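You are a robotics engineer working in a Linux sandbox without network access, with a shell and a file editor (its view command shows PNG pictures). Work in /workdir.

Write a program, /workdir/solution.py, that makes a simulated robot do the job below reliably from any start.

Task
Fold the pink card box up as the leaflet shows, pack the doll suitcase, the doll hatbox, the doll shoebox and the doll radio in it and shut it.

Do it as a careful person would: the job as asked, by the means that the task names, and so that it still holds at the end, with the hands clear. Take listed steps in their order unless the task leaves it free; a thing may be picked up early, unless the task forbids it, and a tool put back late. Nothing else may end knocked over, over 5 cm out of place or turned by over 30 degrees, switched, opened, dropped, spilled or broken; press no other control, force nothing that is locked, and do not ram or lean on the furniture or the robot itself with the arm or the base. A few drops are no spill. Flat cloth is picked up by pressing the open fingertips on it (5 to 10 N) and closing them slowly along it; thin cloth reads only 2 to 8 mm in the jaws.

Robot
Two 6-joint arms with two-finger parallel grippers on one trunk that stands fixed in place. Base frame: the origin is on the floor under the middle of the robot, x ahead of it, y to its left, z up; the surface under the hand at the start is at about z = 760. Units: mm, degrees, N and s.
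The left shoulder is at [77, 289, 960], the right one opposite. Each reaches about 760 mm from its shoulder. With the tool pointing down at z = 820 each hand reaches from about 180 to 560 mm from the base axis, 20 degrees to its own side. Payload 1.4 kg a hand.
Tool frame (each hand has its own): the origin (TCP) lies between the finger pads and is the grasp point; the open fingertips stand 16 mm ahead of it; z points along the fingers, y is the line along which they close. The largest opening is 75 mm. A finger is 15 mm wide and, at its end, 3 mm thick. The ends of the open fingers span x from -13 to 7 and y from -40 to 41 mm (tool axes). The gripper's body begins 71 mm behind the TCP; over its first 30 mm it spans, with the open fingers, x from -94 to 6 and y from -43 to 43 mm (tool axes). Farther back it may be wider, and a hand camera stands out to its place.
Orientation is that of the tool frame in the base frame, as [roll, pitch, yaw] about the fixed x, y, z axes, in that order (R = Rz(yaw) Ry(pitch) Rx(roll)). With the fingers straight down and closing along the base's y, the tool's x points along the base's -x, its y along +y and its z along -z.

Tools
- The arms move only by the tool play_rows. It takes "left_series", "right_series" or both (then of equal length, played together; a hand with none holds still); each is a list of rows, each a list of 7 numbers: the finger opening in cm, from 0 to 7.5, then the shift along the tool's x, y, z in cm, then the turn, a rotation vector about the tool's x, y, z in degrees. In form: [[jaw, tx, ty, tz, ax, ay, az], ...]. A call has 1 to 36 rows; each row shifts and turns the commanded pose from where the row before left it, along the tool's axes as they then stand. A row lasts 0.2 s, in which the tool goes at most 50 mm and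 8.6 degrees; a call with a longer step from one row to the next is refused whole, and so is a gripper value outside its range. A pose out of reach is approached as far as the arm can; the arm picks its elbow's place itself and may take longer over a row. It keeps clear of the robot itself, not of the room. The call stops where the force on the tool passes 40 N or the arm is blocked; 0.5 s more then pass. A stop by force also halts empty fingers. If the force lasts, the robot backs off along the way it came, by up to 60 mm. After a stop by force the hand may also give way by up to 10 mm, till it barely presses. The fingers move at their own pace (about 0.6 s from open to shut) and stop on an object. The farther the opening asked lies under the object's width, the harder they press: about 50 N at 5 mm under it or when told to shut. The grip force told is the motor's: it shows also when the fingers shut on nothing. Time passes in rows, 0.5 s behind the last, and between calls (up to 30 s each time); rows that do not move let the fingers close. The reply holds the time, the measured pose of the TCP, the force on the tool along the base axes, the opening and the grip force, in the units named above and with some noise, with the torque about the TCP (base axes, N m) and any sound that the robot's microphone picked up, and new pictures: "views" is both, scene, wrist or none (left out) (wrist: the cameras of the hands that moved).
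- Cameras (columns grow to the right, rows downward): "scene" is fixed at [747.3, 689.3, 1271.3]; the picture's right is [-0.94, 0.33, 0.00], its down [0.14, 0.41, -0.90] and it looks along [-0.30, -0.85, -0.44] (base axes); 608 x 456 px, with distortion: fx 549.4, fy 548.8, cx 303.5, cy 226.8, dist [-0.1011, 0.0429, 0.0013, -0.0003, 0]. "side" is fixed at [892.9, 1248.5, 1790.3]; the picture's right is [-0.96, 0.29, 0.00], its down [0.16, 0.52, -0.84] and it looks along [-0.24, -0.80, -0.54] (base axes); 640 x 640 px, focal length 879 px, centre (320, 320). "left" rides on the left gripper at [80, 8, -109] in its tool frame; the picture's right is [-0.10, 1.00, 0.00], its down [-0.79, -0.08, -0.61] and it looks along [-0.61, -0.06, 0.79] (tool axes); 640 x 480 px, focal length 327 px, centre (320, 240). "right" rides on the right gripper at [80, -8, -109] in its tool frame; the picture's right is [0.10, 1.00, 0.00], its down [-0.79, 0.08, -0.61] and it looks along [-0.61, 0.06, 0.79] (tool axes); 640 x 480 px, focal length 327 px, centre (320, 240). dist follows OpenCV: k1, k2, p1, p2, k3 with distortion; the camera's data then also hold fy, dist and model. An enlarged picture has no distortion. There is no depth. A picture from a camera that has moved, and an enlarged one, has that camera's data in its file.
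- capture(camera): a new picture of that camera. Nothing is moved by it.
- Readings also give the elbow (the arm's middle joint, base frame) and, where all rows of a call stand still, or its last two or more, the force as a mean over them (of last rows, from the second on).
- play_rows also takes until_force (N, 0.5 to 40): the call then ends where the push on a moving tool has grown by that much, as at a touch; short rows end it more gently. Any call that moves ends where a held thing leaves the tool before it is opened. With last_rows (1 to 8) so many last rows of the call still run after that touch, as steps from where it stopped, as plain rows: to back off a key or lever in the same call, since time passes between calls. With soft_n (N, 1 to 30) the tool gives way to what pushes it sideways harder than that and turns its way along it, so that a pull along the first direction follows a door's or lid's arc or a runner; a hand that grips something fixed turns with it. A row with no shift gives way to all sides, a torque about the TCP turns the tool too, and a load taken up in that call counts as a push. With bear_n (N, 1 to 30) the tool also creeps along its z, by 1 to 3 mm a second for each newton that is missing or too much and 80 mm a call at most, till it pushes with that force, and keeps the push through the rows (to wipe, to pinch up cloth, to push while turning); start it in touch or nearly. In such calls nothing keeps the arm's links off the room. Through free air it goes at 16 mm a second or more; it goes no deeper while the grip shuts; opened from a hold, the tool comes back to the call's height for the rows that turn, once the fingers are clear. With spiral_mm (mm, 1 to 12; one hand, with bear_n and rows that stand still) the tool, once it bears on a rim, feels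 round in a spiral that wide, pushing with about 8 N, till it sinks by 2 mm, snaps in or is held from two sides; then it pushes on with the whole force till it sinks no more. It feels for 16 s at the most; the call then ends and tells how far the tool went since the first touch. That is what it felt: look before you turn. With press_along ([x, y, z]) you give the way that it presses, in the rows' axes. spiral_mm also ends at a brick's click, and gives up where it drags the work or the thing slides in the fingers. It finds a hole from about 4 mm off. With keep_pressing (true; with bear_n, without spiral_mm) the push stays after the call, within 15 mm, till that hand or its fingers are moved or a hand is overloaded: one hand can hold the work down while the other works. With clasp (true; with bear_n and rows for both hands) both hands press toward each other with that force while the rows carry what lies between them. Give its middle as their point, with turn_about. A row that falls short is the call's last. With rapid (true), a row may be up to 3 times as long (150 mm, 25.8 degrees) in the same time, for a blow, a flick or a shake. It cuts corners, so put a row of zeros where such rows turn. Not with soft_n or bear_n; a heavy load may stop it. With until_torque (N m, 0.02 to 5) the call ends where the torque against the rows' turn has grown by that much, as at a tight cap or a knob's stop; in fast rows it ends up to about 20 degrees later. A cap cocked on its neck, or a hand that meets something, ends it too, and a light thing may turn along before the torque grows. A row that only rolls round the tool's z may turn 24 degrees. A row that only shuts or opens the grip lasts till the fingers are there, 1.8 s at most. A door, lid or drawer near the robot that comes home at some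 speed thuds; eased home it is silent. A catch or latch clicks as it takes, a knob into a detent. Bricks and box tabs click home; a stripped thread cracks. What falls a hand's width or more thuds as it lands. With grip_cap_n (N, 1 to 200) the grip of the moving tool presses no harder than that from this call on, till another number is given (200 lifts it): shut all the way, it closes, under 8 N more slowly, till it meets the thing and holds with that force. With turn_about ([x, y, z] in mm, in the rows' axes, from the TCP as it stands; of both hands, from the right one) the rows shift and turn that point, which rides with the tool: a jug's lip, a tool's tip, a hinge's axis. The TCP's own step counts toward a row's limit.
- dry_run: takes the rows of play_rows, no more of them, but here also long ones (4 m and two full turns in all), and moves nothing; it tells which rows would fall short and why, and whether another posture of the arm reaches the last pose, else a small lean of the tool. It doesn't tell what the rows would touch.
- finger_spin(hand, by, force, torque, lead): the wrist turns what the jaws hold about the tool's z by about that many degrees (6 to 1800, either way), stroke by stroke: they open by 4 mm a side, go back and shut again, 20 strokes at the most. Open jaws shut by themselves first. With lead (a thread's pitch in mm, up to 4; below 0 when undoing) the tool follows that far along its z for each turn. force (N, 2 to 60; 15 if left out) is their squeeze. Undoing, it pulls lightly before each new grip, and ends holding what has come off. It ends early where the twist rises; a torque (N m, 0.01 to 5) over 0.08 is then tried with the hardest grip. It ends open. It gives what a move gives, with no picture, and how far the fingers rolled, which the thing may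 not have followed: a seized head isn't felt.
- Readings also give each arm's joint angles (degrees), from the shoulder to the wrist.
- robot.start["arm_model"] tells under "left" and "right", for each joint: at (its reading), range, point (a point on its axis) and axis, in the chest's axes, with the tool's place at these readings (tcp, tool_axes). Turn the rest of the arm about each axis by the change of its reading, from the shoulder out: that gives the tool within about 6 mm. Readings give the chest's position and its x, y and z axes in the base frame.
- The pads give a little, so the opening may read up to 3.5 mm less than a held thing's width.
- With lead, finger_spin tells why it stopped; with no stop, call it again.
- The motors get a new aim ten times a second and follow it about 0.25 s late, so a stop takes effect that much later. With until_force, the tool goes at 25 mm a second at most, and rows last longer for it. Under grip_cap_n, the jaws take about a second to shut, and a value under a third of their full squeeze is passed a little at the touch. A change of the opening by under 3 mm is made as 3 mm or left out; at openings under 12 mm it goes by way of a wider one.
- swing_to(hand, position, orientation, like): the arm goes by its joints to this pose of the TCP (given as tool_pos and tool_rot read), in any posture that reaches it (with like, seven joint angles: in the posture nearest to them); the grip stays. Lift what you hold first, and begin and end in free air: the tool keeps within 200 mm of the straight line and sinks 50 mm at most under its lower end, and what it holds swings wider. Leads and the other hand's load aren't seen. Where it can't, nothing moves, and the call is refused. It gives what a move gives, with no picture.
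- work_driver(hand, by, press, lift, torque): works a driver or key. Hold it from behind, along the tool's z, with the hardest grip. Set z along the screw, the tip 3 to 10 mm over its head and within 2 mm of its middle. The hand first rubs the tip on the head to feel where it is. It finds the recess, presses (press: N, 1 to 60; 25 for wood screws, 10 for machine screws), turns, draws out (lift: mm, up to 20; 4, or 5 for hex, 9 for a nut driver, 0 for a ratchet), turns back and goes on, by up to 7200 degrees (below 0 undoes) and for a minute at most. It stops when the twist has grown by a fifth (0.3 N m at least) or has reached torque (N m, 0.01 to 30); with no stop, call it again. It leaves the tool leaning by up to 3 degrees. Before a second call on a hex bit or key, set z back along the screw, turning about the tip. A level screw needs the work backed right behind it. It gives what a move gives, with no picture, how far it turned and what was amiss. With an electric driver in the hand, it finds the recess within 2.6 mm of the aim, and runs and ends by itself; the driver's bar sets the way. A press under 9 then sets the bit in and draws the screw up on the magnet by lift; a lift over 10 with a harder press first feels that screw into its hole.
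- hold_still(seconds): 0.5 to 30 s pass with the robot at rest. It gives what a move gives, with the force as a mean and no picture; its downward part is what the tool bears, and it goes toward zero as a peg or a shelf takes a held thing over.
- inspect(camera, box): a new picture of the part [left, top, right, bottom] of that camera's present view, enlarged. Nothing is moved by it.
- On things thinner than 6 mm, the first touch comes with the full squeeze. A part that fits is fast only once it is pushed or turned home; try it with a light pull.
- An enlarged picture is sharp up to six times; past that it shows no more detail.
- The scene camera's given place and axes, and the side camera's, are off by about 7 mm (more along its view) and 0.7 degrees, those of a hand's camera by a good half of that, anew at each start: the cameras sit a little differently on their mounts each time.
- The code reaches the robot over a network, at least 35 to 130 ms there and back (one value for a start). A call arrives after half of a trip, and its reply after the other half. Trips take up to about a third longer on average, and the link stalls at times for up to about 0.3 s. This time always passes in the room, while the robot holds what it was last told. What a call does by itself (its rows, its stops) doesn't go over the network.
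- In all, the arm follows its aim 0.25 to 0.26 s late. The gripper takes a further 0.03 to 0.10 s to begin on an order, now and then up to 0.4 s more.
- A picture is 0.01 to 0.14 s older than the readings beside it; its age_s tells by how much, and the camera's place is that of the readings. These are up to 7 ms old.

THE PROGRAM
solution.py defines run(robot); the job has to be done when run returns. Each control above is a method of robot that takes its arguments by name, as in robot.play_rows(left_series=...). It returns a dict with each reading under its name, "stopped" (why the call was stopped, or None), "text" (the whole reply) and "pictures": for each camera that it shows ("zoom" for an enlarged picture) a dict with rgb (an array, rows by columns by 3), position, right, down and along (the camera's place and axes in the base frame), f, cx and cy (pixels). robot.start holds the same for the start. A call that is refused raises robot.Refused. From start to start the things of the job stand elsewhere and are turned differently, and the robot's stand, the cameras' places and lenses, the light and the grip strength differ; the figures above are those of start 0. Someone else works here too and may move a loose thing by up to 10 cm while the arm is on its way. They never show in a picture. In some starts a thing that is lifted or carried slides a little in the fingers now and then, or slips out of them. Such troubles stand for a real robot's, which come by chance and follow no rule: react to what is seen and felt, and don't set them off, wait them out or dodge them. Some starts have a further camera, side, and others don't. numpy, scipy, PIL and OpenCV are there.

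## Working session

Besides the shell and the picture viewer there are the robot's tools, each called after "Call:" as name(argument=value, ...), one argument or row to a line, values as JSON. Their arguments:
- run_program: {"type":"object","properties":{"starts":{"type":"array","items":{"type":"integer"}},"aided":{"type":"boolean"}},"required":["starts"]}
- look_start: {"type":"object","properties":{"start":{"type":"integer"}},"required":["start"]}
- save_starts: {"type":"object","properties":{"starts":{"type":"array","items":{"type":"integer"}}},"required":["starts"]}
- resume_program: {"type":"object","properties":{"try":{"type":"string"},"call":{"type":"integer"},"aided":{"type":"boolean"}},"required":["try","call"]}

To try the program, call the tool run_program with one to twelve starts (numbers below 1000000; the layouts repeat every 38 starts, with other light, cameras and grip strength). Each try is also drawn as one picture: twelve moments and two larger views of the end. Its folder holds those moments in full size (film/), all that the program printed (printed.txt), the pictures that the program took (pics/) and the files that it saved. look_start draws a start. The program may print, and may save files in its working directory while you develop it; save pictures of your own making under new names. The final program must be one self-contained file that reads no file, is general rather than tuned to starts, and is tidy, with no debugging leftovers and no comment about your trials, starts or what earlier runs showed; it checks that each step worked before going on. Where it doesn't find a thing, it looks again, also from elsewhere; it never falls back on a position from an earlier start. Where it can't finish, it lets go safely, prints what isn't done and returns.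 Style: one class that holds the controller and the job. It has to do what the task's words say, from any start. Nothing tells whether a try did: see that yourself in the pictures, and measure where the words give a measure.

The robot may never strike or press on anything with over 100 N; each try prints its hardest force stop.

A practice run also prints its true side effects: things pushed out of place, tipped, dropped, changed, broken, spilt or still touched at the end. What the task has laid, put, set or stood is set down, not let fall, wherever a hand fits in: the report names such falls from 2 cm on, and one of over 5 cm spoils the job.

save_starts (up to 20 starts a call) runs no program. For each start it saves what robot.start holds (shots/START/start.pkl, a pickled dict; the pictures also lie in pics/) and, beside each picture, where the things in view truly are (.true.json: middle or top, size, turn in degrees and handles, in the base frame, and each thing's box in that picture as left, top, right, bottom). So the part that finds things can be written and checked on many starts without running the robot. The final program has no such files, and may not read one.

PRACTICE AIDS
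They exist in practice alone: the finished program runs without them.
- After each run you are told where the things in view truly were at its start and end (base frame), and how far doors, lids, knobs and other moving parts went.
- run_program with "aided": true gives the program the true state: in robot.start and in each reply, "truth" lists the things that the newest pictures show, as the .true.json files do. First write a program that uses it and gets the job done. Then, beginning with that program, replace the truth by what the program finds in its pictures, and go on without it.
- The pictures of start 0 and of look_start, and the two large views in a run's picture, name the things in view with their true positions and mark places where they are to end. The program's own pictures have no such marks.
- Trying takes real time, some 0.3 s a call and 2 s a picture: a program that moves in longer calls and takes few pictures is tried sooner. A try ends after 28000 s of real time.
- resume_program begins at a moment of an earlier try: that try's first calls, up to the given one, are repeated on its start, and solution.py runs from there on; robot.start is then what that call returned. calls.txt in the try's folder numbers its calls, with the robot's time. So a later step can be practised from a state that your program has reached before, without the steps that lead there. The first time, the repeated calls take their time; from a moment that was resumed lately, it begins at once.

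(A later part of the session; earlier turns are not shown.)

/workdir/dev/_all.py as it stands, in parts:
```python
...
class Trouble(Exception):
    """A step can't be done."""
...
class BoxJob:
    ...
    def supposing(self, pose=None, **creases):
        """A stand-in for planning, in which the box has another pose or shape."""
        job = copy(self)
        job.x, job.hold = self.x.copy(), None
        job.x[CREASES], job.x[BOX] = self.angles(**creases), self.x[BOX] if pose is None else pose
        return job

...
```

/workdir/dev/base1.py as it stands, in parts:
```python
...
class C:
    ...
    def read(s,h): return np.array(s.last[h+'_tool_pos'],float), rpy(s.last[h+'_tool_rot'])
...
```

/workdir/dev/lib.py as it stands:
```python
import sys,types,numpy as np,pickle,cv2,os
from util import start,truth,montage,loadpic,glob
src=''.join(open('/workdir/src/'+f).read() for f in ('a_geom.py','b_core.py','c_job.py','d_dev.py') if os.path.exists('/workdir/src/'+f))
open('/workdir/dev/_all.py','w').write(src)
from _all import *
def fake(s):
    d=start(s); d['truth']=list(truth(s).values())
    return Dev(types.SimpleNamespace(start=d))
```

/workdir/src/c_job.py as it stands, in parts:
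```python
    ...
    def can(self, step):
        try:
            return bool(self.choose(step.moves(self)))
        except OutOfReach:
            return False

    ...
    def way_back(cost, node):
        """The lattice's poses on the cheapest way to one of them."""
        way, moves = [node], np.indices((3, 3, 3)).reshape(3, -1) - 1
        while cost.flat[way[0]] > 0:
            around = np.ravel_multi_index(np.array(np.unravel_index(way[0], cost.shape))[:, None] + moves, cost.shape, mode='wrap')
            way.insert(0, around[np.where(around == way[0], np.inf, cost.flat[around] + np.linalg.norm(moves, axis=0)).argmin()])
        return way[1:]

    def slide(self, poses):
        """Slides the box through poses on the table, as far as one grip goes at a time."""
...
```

```bash
cd /workdir; sed -n 1,290p src/c_job.py
```

```text
    # ------------------------------------------------------------ choosing poses

    def options(self, hand, move, count):
        """The best of a move's variants that this hand can do: their numbers, joint readings and merits."""
        q, room = self.joints(hand, move.places, move.axes)
        room = room.min(1)
        merit = move.merit + .3 * np.minimum(room, 18)
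        order = np.argsort(self.random.normal(size=len(room)) * (1 + count / 50) - merit)
        order, found = order[room[order] > 5], np.zeros(0, int)
        for first in range(0, min(len(order), 1500), 4 * count):
            keep = order[first:first + 4 * count]
            for k, (jaw, shape) in enumerate(zip(move.jaws, move.shapes)):
                if len(keep):
                    gaps = self.gaps(hand, q[keep, k], jaw, shape, skip=('arm', *move.skip))
                    slack = np.min([gap for name, gap in gaps.items() if name not in move.touch], 0)
                    merit[keep] = np.minimum(merit[keep], move.merit[keep] + .3 * np.minimum(room[keep], 18) + .5 * (slack - 8))
                    keep = keep[(slack > 1.5) & (np.min(list(gaps.values()), 0) > -3)]
            found = np.r_[found, keep]
            if len(found) >= count:
                break
        found = found[np.argsort(-merit[found])][:count]
        return found, q[found], merit[found]

    def pins(self, region):
        """A move in which the shut fingers come down between two corners, on flat card or on the front wall's top."""
        axes, merit = self.prods(Y, -8, 25, 9000)[::3] if region == RIM else (self.leans(50, 2500), 0)
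        spots = np.c_[self.random.uniform(*region, (len(axes), 2)), np.full(len(axes), 51. if region == RIM else 3.)]
        tips = foremost(axes, -Z) + np.outer(-2 * np.sign(axes[:, 2, 1]), Y)
        under = [name for name in NAMES if panel_gap(self.shape(), name, spots).min() < 5 and (region == RIM or abs(self.angle(name)) < 20)]
        merit = merit - .1 * acos(-axes[:, 2, 2]) * (region != RIM) - .02 * np.linalg.norm(spots[:, :2] - np.mean(region, 0), axis=1)
        return SimpleNamespace(places=(spots - apply(axes, tips))[:, None] + [30 * Z, 0 * Z], axes=axes[:, None].repeat(2, 1),
                               merit=merit, jaws=[0, 0], touch=('table', *under), skip=(), spot=spots, tip=tips)

    def holds(self, move):
        """Ways to hold the box down during a move."""
        shapes = [self.shape(), *move.shapes[::-max(1, len(move.shapes) // 5)]]
        keys, ways = np.minimum(range(len(shapes)), 1), [self.pins(move.region)]
        if self.hold and np.array_equal(np.clip(self.hold.spot[:2], *move.region), self.hold.spot[:2]):
            ways.insert(0, varied(self.hold, merit=np.array([6.]), places=self.hold.places[None], axes=self.hold.axes[None], kept=True))
        return [varied(way, places=way.places[:, keys], axes=way.axes[:, keys], shapes=shapes, jaws=0 * keys) for way in ways]

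    def choose(self, moves, busy=None):
        """The best hand and variant among some moves, its joint readings, and the other hand's hold if one is needed.
        A busy hand stays where it is."""
        choices, pools, best = [], {}, (-np.inf,)
        for move in moves:
            move.axes = np.broadcast_to(move.axes, move.places.shape + (3,))
            for hand in sorted(set(getattr(move, 'hands', SIDE)) - {busy}):
                choices += [(merit, hand, move, number, q) for number, q, merit in zip(*self.options(hand, move, 24))]
        for merit, hand, move, number, q in sorted(choices, key=lambda choice: -choice[0]):
            if not hasattr(move, 'region'):
                if not busy or self.apart(hand, q, max(move.jaws), self.reading(busy), 0).min() > 5:
                    return hand, variant(move, number), q, None
                continue
            other = OTHER[hand]
            if (other, id(move)) not in pools:
                ways = [way for way in self.holds(move) if getattr(way, 'hand', other) == other]
                pools[other, id(move)] = [(way, *self.options(other, way, 200 // len(ways))) for way in ways]
            for way, held, held_q, held_merit in pools[other, id(move)]:
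                both = merit + held_merit + 4
                rest = np.nonzero(both > best[0] + 1)[0]
                for k in (0, *range(len(q) - 1, 0, -2)):
                    if len(rest):
                        apart = self.apart(hand, q[k], move.jaws[k], held_q[rest, min(k, 1)], 0)
                        both[rest] = np.minimum(both[rest], merit + held_merit[rest] + .2 * apart)
                        rest = rest[(apart > 5) & (both[rest] > best[0])]
                if len(rest):
                    hold = self.hold if hasattr(way, 'kept') else varied(variant(way, held[rest[both[rest].argmax()]]), hand=other)
                    best = both[rest].max(), hand, variant(move, number), q, hold
        if len(best) == 1:
            raise OutOfReach('no pose of the arms reaches the place')
        return best[1:]

    def arrange(self, moves, busy=None):
        """Chooses a hand and a variant among some moves, holds the box with the other hand if the move asks for
        that, and brings the hand to the move's first pose."""
        hand, move, q, hold = self.choose(moves, busy)
        ends = {hand: (q[0], move.jaws[0])}
        if hold is None or hold is not self.hold:
            self.unpin()
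            if hold:
                ends[hold.hand] = self.joints(hold.hand, hold.places[0], hold.axes[0])[0], hold.jaws[0]
            elif not busy and self.apart(hand, q, 75, self.reading(OTHER[hand]), 75).min() < 25:
                ends[OTHER[hand]] = PARK[OTHER[hand]], self.jaw[OTHER[hand]]
        self.bring(ends)
        if hold:
            self.pin(hold, move.press)
        return hand, move

    def bring(self, ends, margin=10):
        """Takes the hands to their joint readings and openings, one after the other, parking one if it is in the way."""
        orders = [[(hand, *ends[hand]) for hand in order] for order in permutations(ends)]
        parked = {hand: (hand, PARK[hand], self.jaw[hand]) for hand in ends}
        orders += [[parked[order[-1][0]], *order] for order in orders] + \
                  [[parked[step[0]] for step in order] + order for order in orders if len(order) > 1]
        for tries, order in product((0, 60, 400), orders):
            state, ways = {hand: (self.reading(hand), self.jaw[hand]) for hand in SIDE}, []
            for hand, end, jaw in order:
                ways.append(self.way_between(hand, state[hand][0], end, max(jaw, state[hand][1]), margin, state[OTHER[hand]], tries))
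                state[hand] = end, jaw
                if ways[-1] is None:
                    break
            else:
                return all(self.travel(hand, way, jaw) for (hand, _, jaw), way in zip(order, ways))
        raise Trouble('the arms find no free way')

    def pin(self, hold, press):
        """Presses the box on the table with a force."""
        hand, place, tip = hold.hand, hold.places[1], hold.tip
        if not self.hold:
            self.follow(hand, [place + 8 * Z, place - Z, place - Z, place - Z], hold.axes[1], forces=[0 * Z, -2 * Z, press * Z * .6, press], tip=tip, step=6)
        if np.linalg.norm(self.force[hand] - press) > 1:
            self.follow(hand, self.tool(hand, self.goal[hand])[0], forces=press, tip=tip)
        self.hold = hold

    def unpin(self):
        hold, self.hold = self.hold, None
        if hold:
            place = self.tool(hold.hand, self.goal[hold.hand])[0]
            self.follow(hold.hand, [place, place + 33 * Z], tip=hold.tip, step=9)

    def stay(self, hand):
        """Takes the pose that a hand has got to as its goal, and gives its place."""
        self.goal[hand] = self.reading(hand)
        return self.tool(hand)[0]

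    # ------------------------------------------------------------ folding

    def upright(self, across, lean, pitch=35, count=1500):
        """Tool axes whose fingers close along a level direction and lean toward it, and the finger on that side."""
        side = self.random.choice([-1., 1.], count)
        y = np.outer(side, across)
        pitches = self.random.uniform(-pitch, pitch, count)
        axes = about(np.cross(Z, across), self.random.uniform(*lean, count)) @ about(across, pitches) @ \
            np.stack([np.cross(y, -Z), y, 0 * y - Z], -1)
        return axes, side, -.1 * abs(pitches)

    def edge_stroke(self, name, length, along, top, region, press):
        """A move in which the outer finger's pad leads a panel's free edge from the table up and over."""
        _, point, axis, *_ = PANELS[name]
        out, angles = np.cross(Z, axis), np.r_[0, 0, np.linspace(np.clip(self.angle(name), 8, 60), 78, 6), 90, 103, 120, 135, 150, 176]
        angles = angles[angles <= top]
        axes, side, merit = self.upright(out, (4, 8))
        jaws = np.interp(angles, [45, 90], [60, 30])
        tips = foremost(axes, -Z)[:, None] + np.multiply.outer(np.outer(side, jaws / 2), Y)
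        shift = self.random.uniform(*along, len(axes))
        radial, normal = (np.outer(f(angles), out) + np.outer(g(angles), Z) for f, g in ((cos, sin), (sin, lambda a: -cos(a))))
        path = point + 1.5 * normal + radial * np.where(angles < 82, length, length - 11)[:, None] \
            - np.outer(np.where(angles < 82, np.minimum(length * sin(angles), 7 + angles / 10), 0), Z + .1 * out)
        path[:2] += [5 * out + 30 * Z, 5 * out]
        return SimpleNamespace(places=path + np.outer(shift, abs(axis))[:, None] - apply(axes[:, None], tips), axes=axes[:, None],
                               jaws=jaws, tip=tips[:, 0], shapes=[self.shape()] * 2 + [self.shape(**{name: a}) for a in angles[2:]],
                               merit=merit - .03 * abs(shift - np.mean(along)), touch=('table', PANELS[name][0], 'base'),
                               skip=[other for other in NAMES if name in carriers(other)], angles=angles[2:], out=out, length=length,
                               name=name, region=region, press=TORQUE / length * out - 27 * Z, squash=press)

    def break_crease(self, hand, move, force):
        """Lifts a panel that lies flat by the friction of a fingertip on its edge, so that it stays ajar."""
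        angles, out = np.array([7, 14, 22, 30, 40, 50]), move.out
        self.follow(hand, move.places[1] - 1.5 * Z, move.axes[1], tip=move.tip)
        self.follow(hand, self.stay(hand), forces=-force * out - 2 * Z, tip=move.tip)
        arc = move.length * (np.outer(cos(angles) - 1, out) + np.outer(sin(angles), Z))
        inward = force * np.interp(angles, [14, 30, 50], [1, .72, .48])
        upward = (TORQUE * np.minimum(angles / 14, 1) / move.length - inward * sin(angles)) / cos(angles)
        self.follow(hand, self.stay(hand) + arc, forces=np.outer(upward, Z) - np.outer(inward, out), tip=move.tip, step=1.6)
        lifted = (self.tool(hand, self.goal[hand])[0] - self.tool(hand)[0]) @ out < 25
        self.follow(hand, [self.stay(hand) + 8 * Z, move.places[0] + 10 * Z + 4 * out], tip=move.tip, step=8)
        return lifted

    def fold_flat(self, hand, move, effort=1.):
        """Pushes a panel up from the table and over, and lets it come back."""
        force, press = effort * TORQUE / move.length, move.squash
        if self.angle(move.name) < 8:
            self.break_crease(hand, move, 3 * force)
        self.pin(self.hold, -22 * Z)
        self.follow(hand, move.places[1] - Z, move.axes[1], tip=move.tip, step=6)
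        forces = np.outer(np.interp(move.angles, [15, 45, 80, 135, 176], [-2.1 * force, -1.8 * force, -1.1 * force, -force, -.2 * press]), move.out) + \
            np.outer(np.interp(move.angles, [0, 15, 40, 90, 135, 176], [0, .45 * force, .4 * force, 0, -1.3 * force, -press]), Z)
        if press:
            self.follow(hand, move.places[2:], jaws=move.jaws[2:], forces=forces, tip=move.tip, step=3)
        else:
            self.follow(hand, move.places[2:7], jaws=move.jaws[2:7], forces=forces[:5], tip=move.tip, step=3)
            self.lead(hand, move.places[7:], forces[5:], move.tip, move.jaws[7:])
        self.follow(hand, [*move.places[:7:-1], move.places[8] + 30 * move.out, move.places[8] + 30 * move.out + 30 * Z], tip=move.tip, step=7)

    def lead(self, hand, places, forces, tip, jaws=None, offset=0):
        """Leads the tool through places against a load that is only roughly known. Gives the offset that it took."""
        axes = self.tool(hand, self.goal[hand])[1]
        for k, (place, force) in enumerate(zip(places, forces)):
            for _ in range(3):
                self.follow(hand, place + offset, jaws=None if jaws is None else jaws[k], forces=force, tip=tip, step=3)
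                at, turned = self.tool(hand)
                miss = place + axes @ tip - at - turned @ tip
                print('      miss', miss)
                offset = offset + .8 * np.clip(miss, -10, 10)
                if np.linalg.norm(miss) < (3 if k == len(places) - 1 else 8):
                    break
        return offset

    def grip(self, name, spots, inward, slant, shapes, count=2500, opening=36, pivot=0, **more):
        """A move in which the fingers come over a panel's edge, take it by its faces and go with it through these shapes.
        The panel may do up to a share of its turning as a pivot between the pads."""
        k, side = NUMBER[name], self.random.choice([-1., 1.], count)
        slants, share = self.random.uniform(*slant, count), self.random.random(count)
        y, z = np.outer(side, Z), apply(about(Z, slants), inward)
        axes = np.stack([np.cross(y, z), y, z], -1)
        places = np.c_[spots[0] + np.outer(share, np.subtract(spots[1], spots[0])), np.full(count, 1.5)]
        shapes = [self.shape()] * 2 + shapes
        turns, shifts = np.array([s[0][k] for s in shapes]), np.array([s[1][k] for s in shapes])
        places = places[:, None] - np.eye(len(shapes))[0, :, None] * 45 * z[:, None]
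        slip = pivot * self.random.random(count)
        swings = turn(np.multiply.outer(-slip, turn_of(turns @ turns[0].T))) @ turns if pivot else turns
        return SimpleNamespace(**dict(
            places=apply(turns, places) + shifts, axes=swings @ axes[:, None], jaws=[opening] * 2 + [3] * (len(shapes) - 2),
            shapes=shapes, side=side, merit=-.06 * abs(slants - np.mean(slant)) - 2 * abs(share - .5) - 3 * slip, touch=(), skip=(name,)) | more)

    def take(self, hand, move, force=200):
        self.follow(hand, move.places[1], move.axes[1], step=7)
        return self.clamp(hand, 0, force)

    def let_go(self, hand, opening=36, way=45):
        place, axes = self.tool(hand, self.goal[hand])
        self.clamp(hand, opening)
        self.follow(hand, place - way * axes[:, 2], step=8)

    def break_front(self, top=42):
        """Pins the front wall and tips the rest of the blank up by a side, so that the front stays ajar."""
        shapes = [self.shape('front', front=a) for a in np.linspace(0, top, 5)[1:]]
        moves = [self.grip(name, [(s * 131, 15), (s * 131, 50)], -s * X, (-45, 45), shapes) for name, s in (('sideL', -1), ('sideR', 1))]
        hand, move = self.arrange(moves, ((-22, -92), (22, -83)), -22 * Z)
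        self.take(hand, move)
        lift = move.axes[2:] @ move.axes[1].T @ Z
        self.follow(hand, move.places[2:], move.axes[2:], forces=2.5 * lift, step=6)
        self.follow(hand, move.places[-2:0:-1], move.axes[-2:0:-1], step=8)
        self.let_go(hand)

    def touching(self, name, spots, shapes, axes, side=0):
        """Where a fingertip is when its finger just touches a panel's outer face, over these spots of the panel and
        in these shapes, and the points of the panel that it touches. Side names the finger, or is 0 for both."""
        balls, k = hand_balls(0), NUMBER[name]
        finger = balls[(balls[:, 3] == 0) & (balls[:, 2] > -46), :3] - TIP
        mine = np.outer(np.broadcast_to(side, len(axes)), finger[:, 1]) >= 0
        axes, tips, contacts = np.broadcast_to(axes, (len(axes), len(shapes), 3, 3)), [], []
        for i, ((x, y, gap), (turns, shifts)) in enumerate(zip(spots, shapes)):
            flat = finger @ np.swapaxes(axes[:, i], 1, 2) @ turns[k] + [x, y, 0]
            first = np.where((outside(name, flat) < 0) & mine, flat[..., 2], -99).argmax(1)
            contacts.append(flat[np.arange(len(flat)), first])
            tips.append(turns[k] @ [x, y, 0] + shifts[k] - np.outer(contacts[-1][:, 2] + gap, turns[k][:, 2]))
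        return np.stack(tips, 1), np.stack(contacts, 1)

    def ear_move(self, name, propped):
        """A move that swings an ear in and pinches it on its side. Unless the other ear props the side, it is
        pushed near its foot, or the side would tip in and the ear's corner catch on the floor."""
        (sx, sy), wall, start = np.sign(PANELS[name][3][0]), PANELS[name][0], min(self.angle(name), 70)
        angles = np.r_[start, start, [a for a in (-20, 5, 30, 55, 80, 105, 130, 155, 180) if a > start + 5]]
        heights = np.interp(angles, [80, 130], [28 if propped else 18, 33])
        spots = np.c_[sx * (96.5 + heights), sy * np.interp(angles, [55, 130], [114, 104]), np.r_[12, 12, 0 * angles[3:], -6]]
        shapes = [self.shape(**{name: a, wall: np.interp(a, [30, 105], [88, 92])}) for a in angles]
        axes, side, merit = self.upright(-sx * X, (0, 0), 45, 2000)
        twist = self.random.uniform(-1, 1, (len(axes), 3)) * [20, 25, 50] * self.random.random((len(axes), 1))
        axes = turn(twist[:, None] * np.interp(angles, [30, 105], [1, 0])[:, None]) @ axes[:, None]
        tips, contacts = self.touching(name, spots, shapes, axes, side)
        high, far = (abs(contacts[..., :2]) - [96.5, 68.3]).T
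        tipping = (high / np.maximum(far, 1))[(angles > 0) & (angles < 100)].mean(0)
        merit = .6 * merit - (4 if propped else 20) * tipping - .02 * np.linalg.norm(twist, axis=1)
        jaws = np.clip(98 - sx * tips[..., 0] + np.interp(angles, [30, 55, 80, 180], [-50, -20, 12, -4]), 0, 75)
        places = tips - apply(axes, finger_tip(side[:, None], jaws))
        places[:, 0] += (68 - heights[0]) * Z
        forces = 2 * np.c_[-sx * cos(angles), -sy * sin(angles), 0 * angles] * (angles < 170)[:, None]
        return SimpleNamespace(places=places, axes=axes, openings=jaws, jaws=np.median(jaws, 0), shapes=shapes, merit=merit,
                               touch=(wall,), skip=(name,), forces=forces, name=name)

    def fold_ear(self, names, propped):
        """Folds one of these ears so far that it springs back to square, and gives its name."""
        hand, move = self.arrange([self.ear_move(name, propped) for name in names], ((-70, -100), (70, 110)), -16 * Z)
        self.follow(hand, move.places[1], move.axes[1], move.openings[1], step=9)
        self.follow(hand, move.places[2:], move.axes[2:], move.openings[2:], move.forces[2:], step=6)
        place = move.places[-1] * [0, 1, 1] + np.sign(move.places[-1, 0]) * (89 if propped else 96) * X
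        self.follow(hand, [place, place + 36 * Z], jaws=12, step=6)
        return move.name

    def steer(self, hand, move, keys, forces, share=1.):
        """Follows some of a move's poses one by one, and learns how much of these forces the card really takes."""
        for k in keys:
            self.follow(hand, move.places[k], move.axes[k], move.jaws[k], share * forces[k], step=5)
            (place, axes), (goal, goal_axes) = self.tool(hand), self.tool(hand, self.goal[hand])
            aside, aside_axes = self.tool(hand, self.goal[hand] + self.push(hand, self.goal[hand], forces[k]))
            ahead, given = (forces[k] @ (p + a @ TIP - goal - goal_axes @ TIP) for p, a in ((place, axes), (aside, aside_axes)))
            share = np.clip(share - .8 * ahead / given, .5, 1.7)
```

```bash
cd /workdir; sed -n 290,560p src/c_job.py
```

```text
            share = np.clip(share - .8 * ahead / given, .5, 1.7)
            print('      share', share)
        return share

    def roll_front(self):
        """Stands the front wall up, rolls its top and the inner wall over the ears and pinches the tabs home.
        One fingertip leads the inner wall, and the other finger comes down outside the front wall."""
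        axes, side, merit = self.upright(-Y, (-3, 3), 30)
        start = min(self.angle('front') + .5 * (self.angle('top') + self.angle('inner')), 50)
        keys = []
        for a in np.linspace(start, 88, 6):
            keys.append((-75.5 - 101.4 * cos(a), max(101.4 * sin(a) - np.interp(a, [40, 88], [13, 22]), 2), 0, 12,
                         a, 0, 0, np.interp(a, [15, 45], [5.5, 2]), np.interp(a, [15, 45, 88], [1.5, .6, 0])))
        for a, room, lean in ((25, -20, 14), (45, 0, 16), (65, 15, 18), (85, 18, 20), (105, 12, 20), (118, 2, 14)):
            top = min(a - 12, 90)
            y = -71 + 6.9 * sin(top) + 28 * sin(a) - (3.5 if a < 90 else 1.5) * cos(a)
            keys.append((y, 49.5 + 6.9 * cos(top) + 28 * cos(a) + 1.5 * sin(a), max(y + 73 + room, 0) / cos(lean), lean,
                         90, top, a - top, 5 * max(cos(a), 0), -np.interp(a, [85, 118], [5.5, 8]) * sin(a)))
        y, z, *rest = keys[0]
        keys = np.array([(y - 6, z + 35, *rest), (y - 6, z, *rest), *keys, (-39, 22, 34, 4, 90, 90, 48, 2, -8),
                         (-39, 5, 34, 0, 90, 90, 56, 2, -7), (-39, 75, 34, 0, 90, 90, 90, 0, 0)])
        axes = about(X, keys[:, 3]) @ axes[:, None]
        tips = foremost(axes[:, -1], -Z)[:, None] - np.multiply.outer(np.outer(side, keys[:, 2] / 2), Y)
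        shift = self.random.uniform(-45, 45, len(axes))
        places = np.c_[0 * keys[:, 0], keys[:, :2]] + np.outer(shift, X)[:, None] - apply(axes, tips)
        move = SimpleNamespace(places=places, axes=axes, jaws=keys[:, 2], merit=merit - .05 * abs(shift), touch=('table',),
                               shapes=[self.shape(front=a, top=b, inner=c) for a, b, c in keys[:, 4:7]],
                               skip=('front', 'top', 'inner'))
        hand, move = self.arrange(move, ((-70, 5), (70, 60)), -22 * Z)
        forces = np.c_[0 * keys[:, 0], keys[:, 7:]]
        self.follow(hand, move.places[1], move.axes[1], step=7)
        self.follow(hand, move.places[2:8], move.axes[2:8], move.jaws[2:8], forces[2:8], step=6)
        self.steer(hand, move, range(8, 13), forces)
        BoxJob.follow(self, hand, move.places[13:16], move.axes[13:16], move.jaws[13:16], forces[13:16], step=4)
        self.status(hand, 'down')
        low = move.places[15] + 5 * Z
        self.follow(hand, low)
        self.clamp(hand, 0, 20); self.status(hand, 'clamp'); print(self.reply[hand + '_finger_force'])
        low = self.stay(hand)
        for f in (6, 12, 18, 24):
            BoxJob.follow(self, hand, low, forces=-f * Z); self.status(hand, f'press {f}')
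        BoxJob.follow(self, hand, self.stay(hand))
        self.clamp(hand, 26); self.status(hand, 'open')
        self.follow(hand, low + np.outer([0, 70], Z), jaws=26, step=6)

    def prods(self, direction, least, best, count=4000):
        """Tool axes in which the shut fingers' tip goes ahead in a level direction, with the tip, the lean of the
        fingers' leading face and a merit."""
        axes, balls = self.leans(58, count), hand_balls(0)
        tips = foremost(axes, unit(direction - .5 * Z))
        above = (balls[(balls[:, 3] == 0) & (balls[:, 2] < -10), :3] - tips[:, None]) @ np.swapaxes(axes, 1, 2)
        lean = atan2(-above @ direction, above[..., 2]).min(1)
        good = (lean > least) & (above[..., 2].min(1) > 0)
        return axes[good], tips[good], lean[good], -.08 * abs(lean[good] - best) - .06 * acos(-axes[good, 2, 2])

    def back_moves(self, top=60):
        """Moves that lift the lid by a wing."""
        shapes = [self.shape(back=a, lid=6) for a in np.linspace(self.angle('back'), top, 6)[1:]]
        return [self.grip(name, [(s * 117, 168), (s * 117, 205)], -s * X, (-50, 50), shapes, pivot=1, region=MIDDLE, press=-16 * Z)
                for name, s in (('wingL', -1), ('wingR', 1))]

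    def break_back(self, hand, move):
        """Lifts the lid and lets it come back, so that it stays ajar."""
        self.take(hand, move, 12)
        self.follow(hand, move.places[2:], move.axes[2:], forces=[1.7 * turns[NUMBER['lid']][:, 2] for turns, _ in move.shapes[2:]], step=7)
        self.follow(hand, move.places[-2:2:-1], move.axes[-2:2:-1], step=8)
        self.let_go(hand)

    def on_panel(self, name, y, gap=0., **creases):
        """A point over the middle of a panel's outer face, after changes of the creases."""
        turns, shifts = self.shape(**creases)
        return turns[NUMBER[name]] @ [0, y, -gap] + shifts[NUMBER[name]]

    def lid_move(self):
        """A move in which the shut fingertips go under the lid's end, lead it over and at last press near its crease."""
        axes, tips, lean, merit = self.prods(-Y, 5, 25, 9000)
        backs = np.linspace(self.angle('back'), 88, 6)
        back, lid, inward = np.array([(backs[0], self.angle('lid'), 22)] * 3 + [(a, max(self.angle('lid'), 10), 24) for a in backs[1:]] +
                                     [(90, 27, 32), (90, 40, 45), (90, 50, 58), (90, 59, 70), (90, 59, 121)], float).T
        total = back + lid
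        along, normal = np.c_[0 * back, cos(total), sin(total)], np.c_[0 * back, -sin(total), cos(total)]
        corner = 71.5 * Y + 1.5 * Z + 48 * np.c_[0 * back, cos(back), sin(back)] + 135.5 * along - 3.5 * normal
        corner[:2] += [(30 + 40 * max(cos(total[0] + self.angle('flap')), 0)) * Y + 15 * Z, 20 * Y]
        slope = np.minimum(lean[:, None], 90 - total)
        shift = self.random.uniform(-25, 25, len(axes))
        places = corner - inward[:, None] * np.stack([0 * slope, sin(slope), cos(slope)], -1) + (np.outer(shift, X) - apply(axes, tips))[:, None]
        return SimpleNamespace(places=places, axes=axes[:, None], tip=tips, jaws=0 * back, merit=merit - .04 * abs(shift),
                               shapes=[self.shape(back=a, lid=b) for a, b in zip(back, lid)], touch=('lid', 'flap'), skip=(),
                               region=RIM, press=3 * Y - 13 * Z, forces=normal * (TORQUE / (135 - inward))[:, None])

    def shut_lid(self, hand, move):
        """One hand brings the lid over. The other, which held the box until then, takes the lid by its flap, so that
        the first can hold the box at the lid's crease. It tucks the flap behind the front wall and presses the lid home."""
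        hold, rest = self.hold, self.angle('flap')
        self.follow(hand, move.places[1], move.axes[1], tip=move.tip, step=8)
        self.follow(hand, move.places[2:-1], forces=move.forces[2:-1], tip=move.tip, step=6); self.see()
        other, axes, self.hold = hold.hand, hold.axes[1], None
        tip = foremost(axes, unit(Y - Z))
        tip = tip + 2 * np.sign(axes[:, 1] @ (Y - Z)) * Y
        shift = hold.spot * X - axes @ tip

        def on_flap(lid, flap, gap=0.):
            return self.on_panel('flap', 283, gap, back=89, lid=lid, flap=flap) + shift

        def load(lid, flap):
            return TORQUE / 30 * min((flap - rest) / (103 - rest), 1) * self.shape(back=89, lid=lid, flap=flap)[0][NUMBER['flap']][:, 2]

        beyond = self.on_panel('flap', 310, back=90, lid=59) + shift
        self.follow(other, [hold.places[1], hold.places[1] + 8 * Z - 4 * Y, beyond - 16 * Z, beyond + 20 * Z, on_flap(59, rest, 18)], tip=tip, step=7)
        self.shoot(other); self.save('over.pkl')
        self.follow(other, on_flap(60, rest + 8), forces=load(60, rest + 8), tip=tip); self.see(); self.shoot(other)
        crease = move.places[-1] - 2 * Z
        self.follow(hand, [move.places[-2] + 8 * Z + 6 * Y, crease + 14 * Z + 4 * Y, crease, crease],
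                    forces=[0 * Z, 0 * Z, -Z, -8 * Z - 2.5 * Y], tip=move.tip, step=5); self.see(); self.shoot(other)
        keys = [(61, (rest + 80) / 2), (61, 80)]
        offset = self.lead(other, [on_flap(*key) for key in keys], [load(*key) for key in keys], tip); self.see(); self.shoot(other)
        self.follow(hand, crease, forces=-13 * Z - 5 * Y, tip=move.tip)
        for keys in ([(62, 92), (64, 104)], [(70, 104)], [(77, 102)]):
            offset = self.lead(other, [on_flap(*key) for key in keys], [load(*key) - Z for key in keys], tip, offset=offset); self.see(); self.shoot(other)
        self.save('tucked.pkl')
        top = self.on_panel('lid', 236, back=90, lid=90) + shift
        self.follow(other, [on_flap(77, 102, 12), on_flap(77, 102, 12) + 45 * Z, top + 50 * Z], tip=tip, step=6); self.see(); self.shoot(other)
        self.follow(other, [top + 10 * Z, top], forces=[-4 * Z, -10 * Z], tip=tip); self.see(); self.shoot(other)
        self.follow(hand, [crease, crease + 40 * Z], tip=move.tip, step=7); self.see()
        self.follow(other, [top, top + 50 * Z], tip=tip, step=6); self.see(); self.shoot(other)

    # ------------------------------------------------------------ making room

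    def wall_grips(self, shapes):
        """Moves in which a hand takes the box by a wall that stands, and goes with it through these shapes."""
        walls = [('sideL', [(-128, -35), (-128, 35)], X, ()), ('sideR', [(128, -35), (128, 35)], -X, ()),
                 ('front', [(-60, -106), (60, -106)], Y, ('top', 'inner', 'earL', 'earR'))]
        return [self.grip(name, spots, inward, (-65, 65), shapes, skip=(name, *more))
                for name, spots, inward, more in walls if self.angle(name) > 70]

    def within_reach(self, poses, moves, count=90):
        """For each hand and pose of the box, roughly how many variants of these moves it can do."""
        found = {hand: np.zeros(len(poses)) for hand in SIDE}
        for move in moves:
            keep, axes = self.random.permutation(len(move.merit))[:8 * count], np.broadcast_to(move.axes, move.places.shape + (3,))
            keys = np.unique(np.linspace(1, len(move.jaws) - 1, 4).round().astype(int))
            for k in keys:
                balls = hand_balls(round(move.jaws[k]))
                centres = move.places[keep, k, None] + balls[:, :3] @ np.swapaxes(axes[keep, k], 1, 2)
                gaps = self.card_gaps(centres, balls[:, 3] + LOOSE[:len(balls)], move.shapes[k], move.skip)
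                keep = keep[np.min([gap + 4.5 * (name in move.touch) for name, gap in gaps.items()], 0) > 1.5]
            places, axes = move.places[keep[:count]], axes[keep[:count]]
            for hand in getattr(move, 'hands', SIDE):
                pose, number = np.indices((len(poses), len(places))).reshape(2, -1)
                for k in keys:
                    turns = about(Z, poses[:, 2])[pose]
                    place, tool = apply(turns, places[number, k]) + np.c_[poses[pose, :2], 0 * pose + TABLE], turns @ axes[number, k]
                    good = inverse(hand, place, tool)[1] > 9
                    for *centre, radius in BULK:
                        good[good] = self.field[cells(place[good] + tool[good] @ centre)] > radius
                    pose, number = pose[good], number[good]
                found[hand] += np.bincount(pose, np.exp(.25 * move.merit[keep[number]]), len(poses))
        return found

    def chances(self, poses, moves):
        """For each pose of the box, a rough chance that the arms can do one of these moves."""
        def chance(count):
            return count / (count + 1.5)

        moving = self.within_reach(poses, moves)
        if not hasattr(moves[0], 'region'):
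            return chance(moving['left'] + moving['right'])
        holding = self.within_reach(poses, self.holds(moves[0]), 50)
        return np.max([chance(moving[hand]) * chance(holding[OTHER[hand]]) for hand in SIDE], 0)

    def tilt(self):
        """With its front wall up, the box is slid on its front edge, so that the lid clears low things."""
        return 7 * (self.angle('front') > 70)

    def ways(self):
        """A lattice of poses of the box, what it costs to slide it to each, and each one's room."""
        points, lifted = card_points(self.shape()), card_points(tilted(self.shape(), self.tilt()))
        middle = (points.max(0) + points.min(0)) / 2 * [1, 1, 0]
        steps = np.stack(np.meshgrid(np.arange(-16, 17) * 18., np.arange(-16, 17) * 18., np.arange(36) * 10., indexing='ij'), -1)
        poses = (self.x[BOX] + steps).reshape(-1, 3)
        poses[:, :2] += (about(Z, self.x[2]) @ middle - about(Z, poses[:, 2]) @ middle)[:, :2]
        origin = np.ravel_multi_index((16, 16, 0), steps.shape[:3])
        room, near = np.full(len(poses), -1.), np.arange(len(poses))
        for every in (23, 5, 1):
            gap = self.field[cells(in_room(poses[near], lifted[::every]))].min(1)
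            near, gap = near[(gap > 0) | (near == origin)], gap[(gap > 0) | (near == origin)]
        feet = in_room(poses[near], np.c_[PANELS['base'][3] * .8, np.zeros(4)])
        room[near] = np.minimum(gap, self.table[cells(feet[..., :2])].min(1))
        grips = sum(self.within_reach(poses[near], self.wall_grips([]), 40).values())
        toll = np.full(len(poses), np.inf)
        toll[near] = (np.maximum(22 - room[near], 0) / 5) ** 3 + 12 / (grips + .01)
        toll, cost = toll.reshape(steps.shape[:3]), np.full(steps.shape[:3], np.inf)
        cost.flat[origin], strides = 0, np.linalg.norm(np.indices((3, 3, 3)) - 1, axis=0)
        for _ in range(45):
            cost = np.minimum(cost, ndimage.grey_erosion(cost, structure=-strides, mode='wrap') + toll)
        return poses, cost

    def make_room(self, groups):
        """Slides the box to a pose in which a step of the first group can be done, and as many later steps as may be."""
        self.unpin()
        poses, cost = self.ways()
        near = np.nonzero((cost.ravel() < 900) & (cost.ravel() > 0))[0]
        points = in_room(poses[near], card_points(self.shape()))
        room = np.minimum(self.field[cells(points)].min(1), self.table[cells(points[..., :2])].min(1) + 15)
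        merit, chance, job = np.minimum(room, 30) / 15 - cost.flat[near] / 60, np.minimum(room / 8, 1), self.supposing()
        for group in groups:
            keep = np.argsort(-merit - 6 * chance)[:1200]
            near, merit, chance = near[keep], merit[keep], chance[keep]
            if chance.max(initial=0) < .05:
                break
            for rank, row in enumerate(-np.sort([-job.chances(poses[near], step.moves(job)) for step in group], 0)):
                chance = chance * row
                merit = merit + chance + (np.log(chance + 1e-9) if group is groups[0] and rank == 0 else 0)
            job = job.supposing(**{name: angle for step in group for name, angle in step.after.items()})
        for _ in range(min(8, len(near))):
            best = near[merit.argmax()]
            job = self.supposing(poses[best])
            if any(job.can(step) for step in groups[0]):
                return self.slide(poses[self.way_back(cost, best)])
            merit -= 3 * np.exp(-(((poses[near] - poses[best]) / [40, 40, 15]) ** 2).sum(1))
        raise Trouble('the box has no place where the arms reach it')

    def can(self, step):
        try:
            return bool(self.choose(step.moves(self)))
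        except OutOfReach:
            return False

    @staticmethod
    def way_back(cost, node):
        """The lattice's poses on the cheapest way to one of them."""
        way, moves = [node], np.indices((3, 3, 3)).reshape(3, -1) - 1
        while cost.flat[way[0]] > 0:
            around = np.ravel_multi_index(np.array(np.unravel_index(way[0], cost.shape))[:, None] + moves, cost.shape, mode='wrap')
            way.insert(0, around[np.where(around == way[0], np.inf, cost.flat[around] + np.linalg.norm(moves, axis=0)).argmin()])
        return way[1:]

    def slide(self, poses):
        """Slides the box through poses on the table, as far as one grip goes at a time."""
        while len(poses):
            (axes, origin), frames = self.box_frame(), self.shape()
            steps = [(np.eye(3), 0 * Z)] + [(axes.T @ new, (place - origin) @ axes) for new, place in map(self.box_frame, poses)]

            def grips(count):
                shapes = [(step, tilted(frames, self.tilt())) for step in steps[:count + 1]] + [(steps[count], frames)]
                return self.wall_grips([(swing @ turns, shifts @ swing.T + shift) for (swing, shift), (turns, shifts) in shapes])

            reached = [np.cumprod(self.joints(hand, move.places[:500], move.axes[:500])[1] > 9, 1).sum(1) - 3
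                       for move in grips(len(poses)) for hand in SIDE]
            for count in range(np.clip(np.sort(np.ravel(reached))[-15], 1, len(poses)), 0, -1):
                try:
                    hand, move = self.arrange(grips(count))
                    break
                except OutOfReach:
                    continue
            else:
                raise Trouble('no hand can slide the box on')
            self.take(hand, move)
            self.follow(hand, move.places[2:], move.axes[2:], step=8)
            self.x[BOX], poses = poses[count - 1], poses[count:]
            self.let_go(hand)
            self.slid()
```

```bash
cd /workdir; cat src/d_dev.py; echo ------; cat src/e16.py; echo -----; cat dev/t41.py; echo ----; cat dev/off.py
```

```text
import pickle, time, os
np.set_printoptions(precision=1, suppress=True, linewidth=220)
TRUE = {'front': 'front wall', 'top': 'wall top', 'inner': 'inner wall', 'back': 'back wall', 'lid': 'lid', 'flap': 'lid flap',
        'sideR': 'right side', 'sideL': 'left side', 'earR': 'right front ear', 'earL': 'left front ear',
        'rearR': 'right back ear', 'rearL': 'left back ear', 'wingR': 'right lid wing', 'wingL': 'left lid wing'}


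T0 = time.time()


class Dev(BoxJob):
    def moved(self):
        t = self.tb(); old = getattr(self, 'tb1', t * 0); self.tb1 = t
        return f'box {t}' if abs(t - old).max() > 1.5 else ''

    def __init__(self, robot):
        self.log, self.tr, self.calls = [], {}, 0
        super().__init__(robot)
        self.take_truth(robot.start)

    def shoot(self, name, box=None):
        self.calls += 1
        return super().shoot(name, box)

    def take_truth(self, reply):
        self.fresh = {t['name'].replace('pink card box', '').strip(): t for t in reply.get('truth', [])}
        self.tr.update(self.fresh)

    def note(self, reply):
        self.reply = reply
        self.calls += 1
        self.take_truth(reply)
        self.log.append(dict(r={k: v for k, v in reply.items() if k != 'pictures'}, aim=dict(self.aim), goal=dict(self.goal), x=self.x.copy(), call=self.calls))
        ex = [l for l in reply['text'].split('\n') if l and not l.startswith(('t:', 'left_', 'right_', 'chest')) and 'joints allow' not in l]
        if ex: print('   !!', self.calls, ex)

    def ta(self, *names):
        return ' '.join(f"{n}={self.tr[TRUE[n]]['now']:.0f}{'' if TRUE[n] in self.fresh else '?'}" for n in (names or TRUE) if TRUE[n] in self.tr and (names or self.changed(n)))

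    def changed(self, n):
        d = self.__dict__.setdefault('shown', {}); a = self.tr[TRUE[n]]['now']
        if abs(a - d.get(n, 0)) < .9: return False
        d[n] = a; return True

    def tb(self):
        t = self.tr['']; return np.array([*t['centre'][:2], t['yaw']])

    def use_truth(self, box=False):
        for n, m in TRUE.items():
            if m in self.tr: self.x[CREASES[NUMBER[n]]] = self.tr[m]['now']
        if box: self.x[BOX] = self.tb()

    def dev_blocks(self):
        axes, origin = self.box_frame(np.array([397, -119, -125.3]))
        u, v = np.array([.983, -.184, 0]), np.array([.102, .544, .833]); w = np.cross(v, u)
        leaflet = axes @ np.c_[u, v, -w], origin + axes @ (np.array([13, 295, 0]) + 155 * v + 40 * w), np.array([220, 160, 40.])
        def block(lo, hi):
            lo, hi = np.array(lo, float), np.array(hi, float); return axes, origin + axes @ (lo + hi) / 2, (hi - lo) / 2
        L = (GROUND - origin) @ axes; H = np.zeros(L.shape[:2])
        def put(lo, hi, h): H[(L[..., 0] > lo[0]) & (L[..., 0] < hi[0]) & (L[..., 1] > lo[1]) & (L[..., 1] < hi[1])] = h
        put((-500, -300), (-175, 300), 11); put((235, 85), (400, 195), 210)
        d = (L - [13, 295, 0]) @ np.array([.184, .983, 0]); e = (L - [13, 295, 0]) @ u
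        m = (d > 0) & (d < 250) & (abs(e) < 220); H[m] = np.minimum(20 + 1.5 * d[m], 280)
        self.field = distance_field(H); self.table = inside(L[..., 1] > -235); self.items = {}

    def status(self, hand, tag='', tip=(0, 0, 15), names=()):
        p, R = self.tool(hand); g, G = self.tool(hand, self.goal[hand])
        F = self.box_frame()[0].T @ np.array(self.reply[hand + '_contact_force'])
        print(f'{self.calls:3d} {tag} tip', p + R @ tip, 'err', p + R @ tip - g - G @ tip, 'F', F, 'w', self.opening(hand), self.ta(*names), self.moved(), f"t={self.reply['t']:.0f}/{time.time() - T0:.0f}")

    def zoom(self, name, point, size):
        pic = self.develop(name, self.robot.start['pictures'][name]) if not hasattr(self, 'first') else self.first[name]
        axes, eye = self.camera(pic, self.x); c = (np.array(point, float) - eye) @ axes; u = project(pic, c); r = size / 2 * pic['f'] / c[2]
        H, W = pic['rgb'].shape[:2]; u = np.clip(u, [r, .75 * r], [W - r, H - .75 * r])
        return self.shoot(name, [u[0] - r, u[1] - .75 * r, u[0] + r, u[1] + .75 * r])

    def tipzoom(self, hand, tip, r=60):
        axes, place = self.mount(hand, self.x); u = project(self.first[hand], (np.array(tip, float) - place) @ axes)
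        return self.shoot(hand, [u[0] - r, u[1] - .75 * r, u[0] + r, u[1] + .75 * r])

    def begin(self):
        self.x[BOX] = self.tb(); self.forget(BOX, [.4, .4, .3]); self.dev_blocks()
        self.first = {n: self.develop(n, p) for n, p in self.reply['pictures'].items()}
        for n in ('scene', 'side'):
            if n in self.first: self.study(self.first[n], 5)

    def study(self, picture, tries=1):
        t = time.time(); m = super().study(picture, tries)
        if m is not None: print('   study', picture['name'], len(m['sought']), (abs(m['misses']) < .7).sum(), 'play', self.x[PLAY] / PLAY_SPREAD, f'{time.time() - t:.2f}s')
        else: print('   study failed')
        return m

    def save(self, name='state.pkl'):
        keep = {k: getattr(self, k) for k in ('x', 'P', 'aim', 'goal', 'jaw', 'drag', 'items', 'calls', 'tr', 'force', 'hold', 'tb0') if hasattr(self, k)}
        keep['first'] = {n: {k: (v if k not in ('rgb', 'image') else np.zeros(v.shape[:2] + (0,))) for k, v in p.items()} for n, p in self.first.items()}
        pickle.dump(keep, open(name, 'wb')); pickle.dump(self.log, open('log.pkl', 'wb'))
        print('saved', name, 'at call', self.calls)

    def load(self, path):
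        self.__dict__.update(pickle.load(open(path, 'rb'))); self.take_truth(self.reply)

    def look(self, *names):
        self.use_truth(); t = self.tb()
        if hasattr(self, 'tb0'): self.x[BOX] += np.where(abs(t - self.tb0) > 1.5, t - self.tb0, 0); self.tb0 = np.where(abs(t - self.tb0) > 1.5, t, self.tb0)
        else: self.tb0 = t
        pass

    def see(self):
        self.take_truth(self.robot.capture(camera='side')); self.calls += 1; self.look(); print('   now', self.ta())

    def follow(self, hand, places, axes=None, jaws=None, forces=0., tip=(0, 0, 15), step=4, **options):
        import inspect
        places = np.reshape(places, (-1, 3))
        if getattr(self, 'split', False) and len(places) > 1 and inspect.stack()[1].function in self.split:
            n = len(places)
            for i in range(n):
                r = BoxJob.follow(self, hand, places[i], None if axes is None else np.broadcast_to(axes, (n, 3, 3))[i], None if jaws is None else np.broadcast_to(jaws, n)[i], np.broadcast_to(forces, (n, 3))[i], tip, step, **options)
                self.status(hand, f'  key {i}', tip)
            return r
        r = super().follow(hand, places, axes, jaws, forces, tip, step, **options)
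        who = inspect.stack()[1].function
        if who not in ('pin', 'unpin'): self.status(hand, hand[0] + ' ' + who, tip)
        if not r: self.save('fail.pkl'); raise Trouble('stopped')
        return r

    def arrange(self, move, *a, **k):
        t = time.time(); r = super().arrange(move, *a, **k); h, m = r
        print('   arranged', h, 'q', self.joints(h, m.places[1], m.axes[1])[0], f'lean {acos(-m.axes[1][2, 2]):.0f}', 'at', m.places[1], 'hold', self.hold and (self.hold.places[1], round(acos(-self.hold.axes[1][2, 2]))), f'{time.time() - t:.0f}s')
        return r

    def slid(self):
        if hasattr(self.robot, 'capture'):
            self.take_truth(self.robot.capture(camera='side')); self.calls += 1
            print('   slid: est', self.x[BOX], 'true', self.tb()); self.tb0 = self.tb(); self.x[BOX] = self.tb() + [-.6, 2.5, 0]

    def slide(self, poses):
        print('   slide from', self.x[BOX], 'to', poses[-1], 'in', len(poses)); super().slide(poses)
------


def flap_moves(j):
    return [j.edge_stroke('flap', 40.3, (-40, 40), 103, ((-45, 125), (45, 190)), 0)]


def run(robot):
    c = Dev(robot); c.load('/workdir/runs/050_start25/wingR.pkl'); c.dev_blocks(); c.look()
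    c.fold_flat(*c.arrange(flap_moves(c))); c.see()
    S = lambda f, **after: [SimpleNamespace(moves=f, after=after)]
    c.make_room([S(lambda j: j.back_moves(), back=21), S(lambda j: [j.lid_move()], back=90, lid=71)]); c.save('placed.pkl')
    c.break_back(*c.arrange(c.back_moves())); c.see(); c.save('ajar.pkl')
    c.shut_lid(*c.arrange([c.lid_move()]))
    c.note(c.robot.hold_still(seconds=8)); c.see(); c.save()
-----
from off import *
import _all
exec(open('/workdir/src/e16.py').read())
c=loaded(25,'/workdir/runs/050_start25/wingR.pkl'); whyway(c)
_all.Dev.see=lambda s:0; _all.Dev.shoot=lambda s,*a:0; _all.Dev.save=lambda s,*a:0
c.fold_flat(*c.arrange(flap_moves(c))); setang(c,flap=47)
S = lambda f, **after: [SimpleNamespace(moves=f, after=after)]
c.make_room([S(lambda j: j.back_moves(), back=21), S(lambda j: [j.lid_move()], back=90, lid=71)])
c.break_back(*c.arrange(c.back_moves())); setang(c,back=21)
why(c);hand, move = c.arrange([c.lid_move()])
print(np.c_[move.places+apply(move.axes,move.tip),move.forces]); print(c.hold.axes[1].round(2).tolist())
c.shut_lid(hand,move)
----
"""offline dry run: ideal robot, no physics"""
from lib import *
import _all,sys
class Ideal:
    def __init__(s,st):
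        s.start=st; s.q={h:np.array(st[h+'_joint angles'])[[0,1,3,4,5,6]] for h in SIDE}; s.aim={h:forward(h,s.q[h]) for h in SIDE}; s.w={h:75. for h in SIDE}; s.n=0
    def play_rows(s,left_series=None,right_series=None,**k):
        r={'stopped':None,'text':''}; s.n+=1
        for h,rows in (('left',left_series),('right',right_series)):
            for row in rows or []:
                p,R=s.aim[h]; s.aim[h]=(p+R@np.array(row[1:4])*10,R@turn(row[4:])); s.w[h]=row[0]*10
            s.q[h]=s.c.goal[h]
            r[h+'_joint angles']=np.insert(s.q[h],2,0); r[h+'_grip_width']=s.w[h]; r[h+'_contact_force']=[0,0,0]
        return r
def ideal(s):
    d=start(s); d['truth']=list(truth(s).values()); r=Ideal(d); c=Dev(r); r.c=c
    c.x[BOX]=c.tb(); c.dev_blocks(); c.status=lambda *a,**k:None
    return c
def setang(c,**k): c.x[CREASES]=c.angles(**k)
def why(c):
    """print why variants fail"""
    def options(hand, move, count):
        r=BoxJob.options(c,hand,move,count)
        q,room=c.joints(hand,move.places,move.axes); ok=np.nonzero(room.min(1)>5)[0][:60]
        print('  opt',hand,len(r[0]),'reach',(room.min(1)>5).sum(),'/',len(room), 'best',r[2][:1])
        if len(r[0])<12 and len(ok):
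            for k,(jaw,shape) in enumerate(zip(move.jaws,move.shapes)):
                g=c.gaps(hand,q[ok,k],jaw,shape,skip=('arm',*move.skip))
                bad={n:(round(float(v.max()),1),round(float((v>(-3 if n in move.touch else 1.5)).mean()),2)) for n,v in g.items() if (v>(-3 if n in move.touch else 1.5)).mean()<.5}
                if bad: print('     key',k,bad)
        elif len(ok)==0: print('     room per key',room.max(0).round(0))
        return r
    c.options=options
def loaded(s,path,**ang):
    c=ideal(s); c.load(path); c.dev_blocks(); r=c.robot; r.q=dict(c.goal); r.aim=dict(c.aim); r.w=dict(c.jaw)
    c.reply=dict(c.reply)
    for h in SIDE: c.reply[h+'_joint angles']=np.insert(c.goal[h],2,0); c.reply[h+'_grip_width']=c.jaw[h]
    setang(c,**ang); return c
def whyway(c):
    def bring(ends,margin=10):
        try: return BoxJob.bring(c,ends,margin)
        except Trouble:
            for h,(q,j) in ends.items():
                for tag,qq,jj in (('start',c.reading(h),c.jaw[h]),('end',q,j)):
                    g=c.gaps(h,qq,max(j,c.jaw[h])); print('   way',h,tag,qq.round(),{k:round(float(v)) for k,v in g.items() if v<15})
            raise
    c.bring=bring
```

```bash
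cd /workdir/src; python - <<'E'
s=open('c_job.py').read()
old=s[s.index("        for _ in range(min(8, len(near))):"):s.index("    def can(self, step):")]
new='''        best = 0, None
        for _ in range(min(10, len(near))):
            node = near[merit.argmax()]
            best = max(best, (self.supposing(poses[node]).steps_in_reach(groups), node), key=lambda pair: pair[0])
            if best[0] >= min(sum(map(len, groups)), (chance > .3).sum() * 99 + len(groups[0])):
                break
            merit -= 3 * np.exp(-(((poses[near] - poses[node]) / [40, 40, 15]) ** 2).sum(1))
        if not best[0]:
            raise Trouble('the box has no place where the arms reach it')
        self.slide(poses[self.way_back(cost, best[1])])

    def steps_in_reach(self, groups):
        """How many steps can be done in a row where the box stands."""
        job, count = self, 0
        for group in groups:
            able = [job.can(step) for step in group]
            count += sum(able)
            if not all(able):
                break
            job = job.supposing(**{name: angle for step in group for name, angle in step.after.items()})
        return count

'''
s=s.replace(old,new)
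open('c_job.py','w').write(s)
E
cat ../dev/lib.py; cd ../dev; time python t41.py 2>&1 | tail -40
```

```text
import sys,types,numpy as np,pickle,cv2,os
from util import start,truth,montage,loadpic,glob
src=''.join(open('/workdir/src/'+f).read() for f in ('a_geom.py','b_core.py','c_job.py','d_dev.py') if os.path.exists('/workdir/src/'+f))
open('/workdir/dev/_all.py','w').write(src)
from _all import *
def fake(s):
    d=start(s); d['truth']=list(truth(s).values())
    return Dev(types.SimpleNamespace(start=d))
   arranged left q [44.4 40.  98.2 35.5 88.2 93.9] lean 6 at [ 10.1 270.3  18.7] hold (array([-19.8, 145.9,  19.2]), 29) 1s
      miss [0. 0. 0.]
      miss [0. 0. 0.]
      miss [0. 0. 0.]
   slide from [ 530.4 -215.5   49. ] to [347.1 -55.8 209. ] in 16
   arranged right q [ 1.2 40.7 92.6 41.2 97.7 41. ] lean 12 at [-95.6   4.2  33. ] hold None 0s
   arranged right q [ 8.  58.2 63.3 58.6 84.4 68.5] lean 5 at [-90.6 188.4  26.5] hold (array([26.3, -9.3, 19.9]), 20) 1s
  opt left 0 reach 0 / 824 best []
     room per key [-284. -257. -238. -213. -188. -158. -122.  -88.  -50.  -32.  -25.  -24.  -61.]
  opt right 0 reach 228 / 824 best []
     key 0 {'room': (14.9, 0.07)}
     key 1 {'room': (28.1, 0.13)}
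     key 2 {'flap': (3.1, 0.3), 'room': (44.6, 0.27)}
Traceback (most recent call last):
  File "/workdir/dev/t41.py", line 10, in <module>
    why(c);hand, move = c.arrange([c.lid_move()])
                        ~~~~~~~~~^^^^^^^^^^^^^^^^
  File "/workdir/dev/_all.py", line 1559, in arrange
    t = time.time(); r = super().arrange(move, *a, **k); h, m = r
                         ~~~~~~~~~~~~~~~^^^^^^^^^^^^^^^
  File "/workdir/dev/_all.py", line 943, in arrange
    hand, move, q, hold = self.choose(moves, busy)
                          ~~~~~~~~~~~^^^^^^^^^^^^^
  File "/workdir/dev/_all.py", line 937, in choose
    raise OutOfReach('no pose of the arms reaches the place')
_all.OutOfReach: no pose of the arms reaches the place
real	0m11.678s
user	0m11.954s
sys	0m0.626s
```

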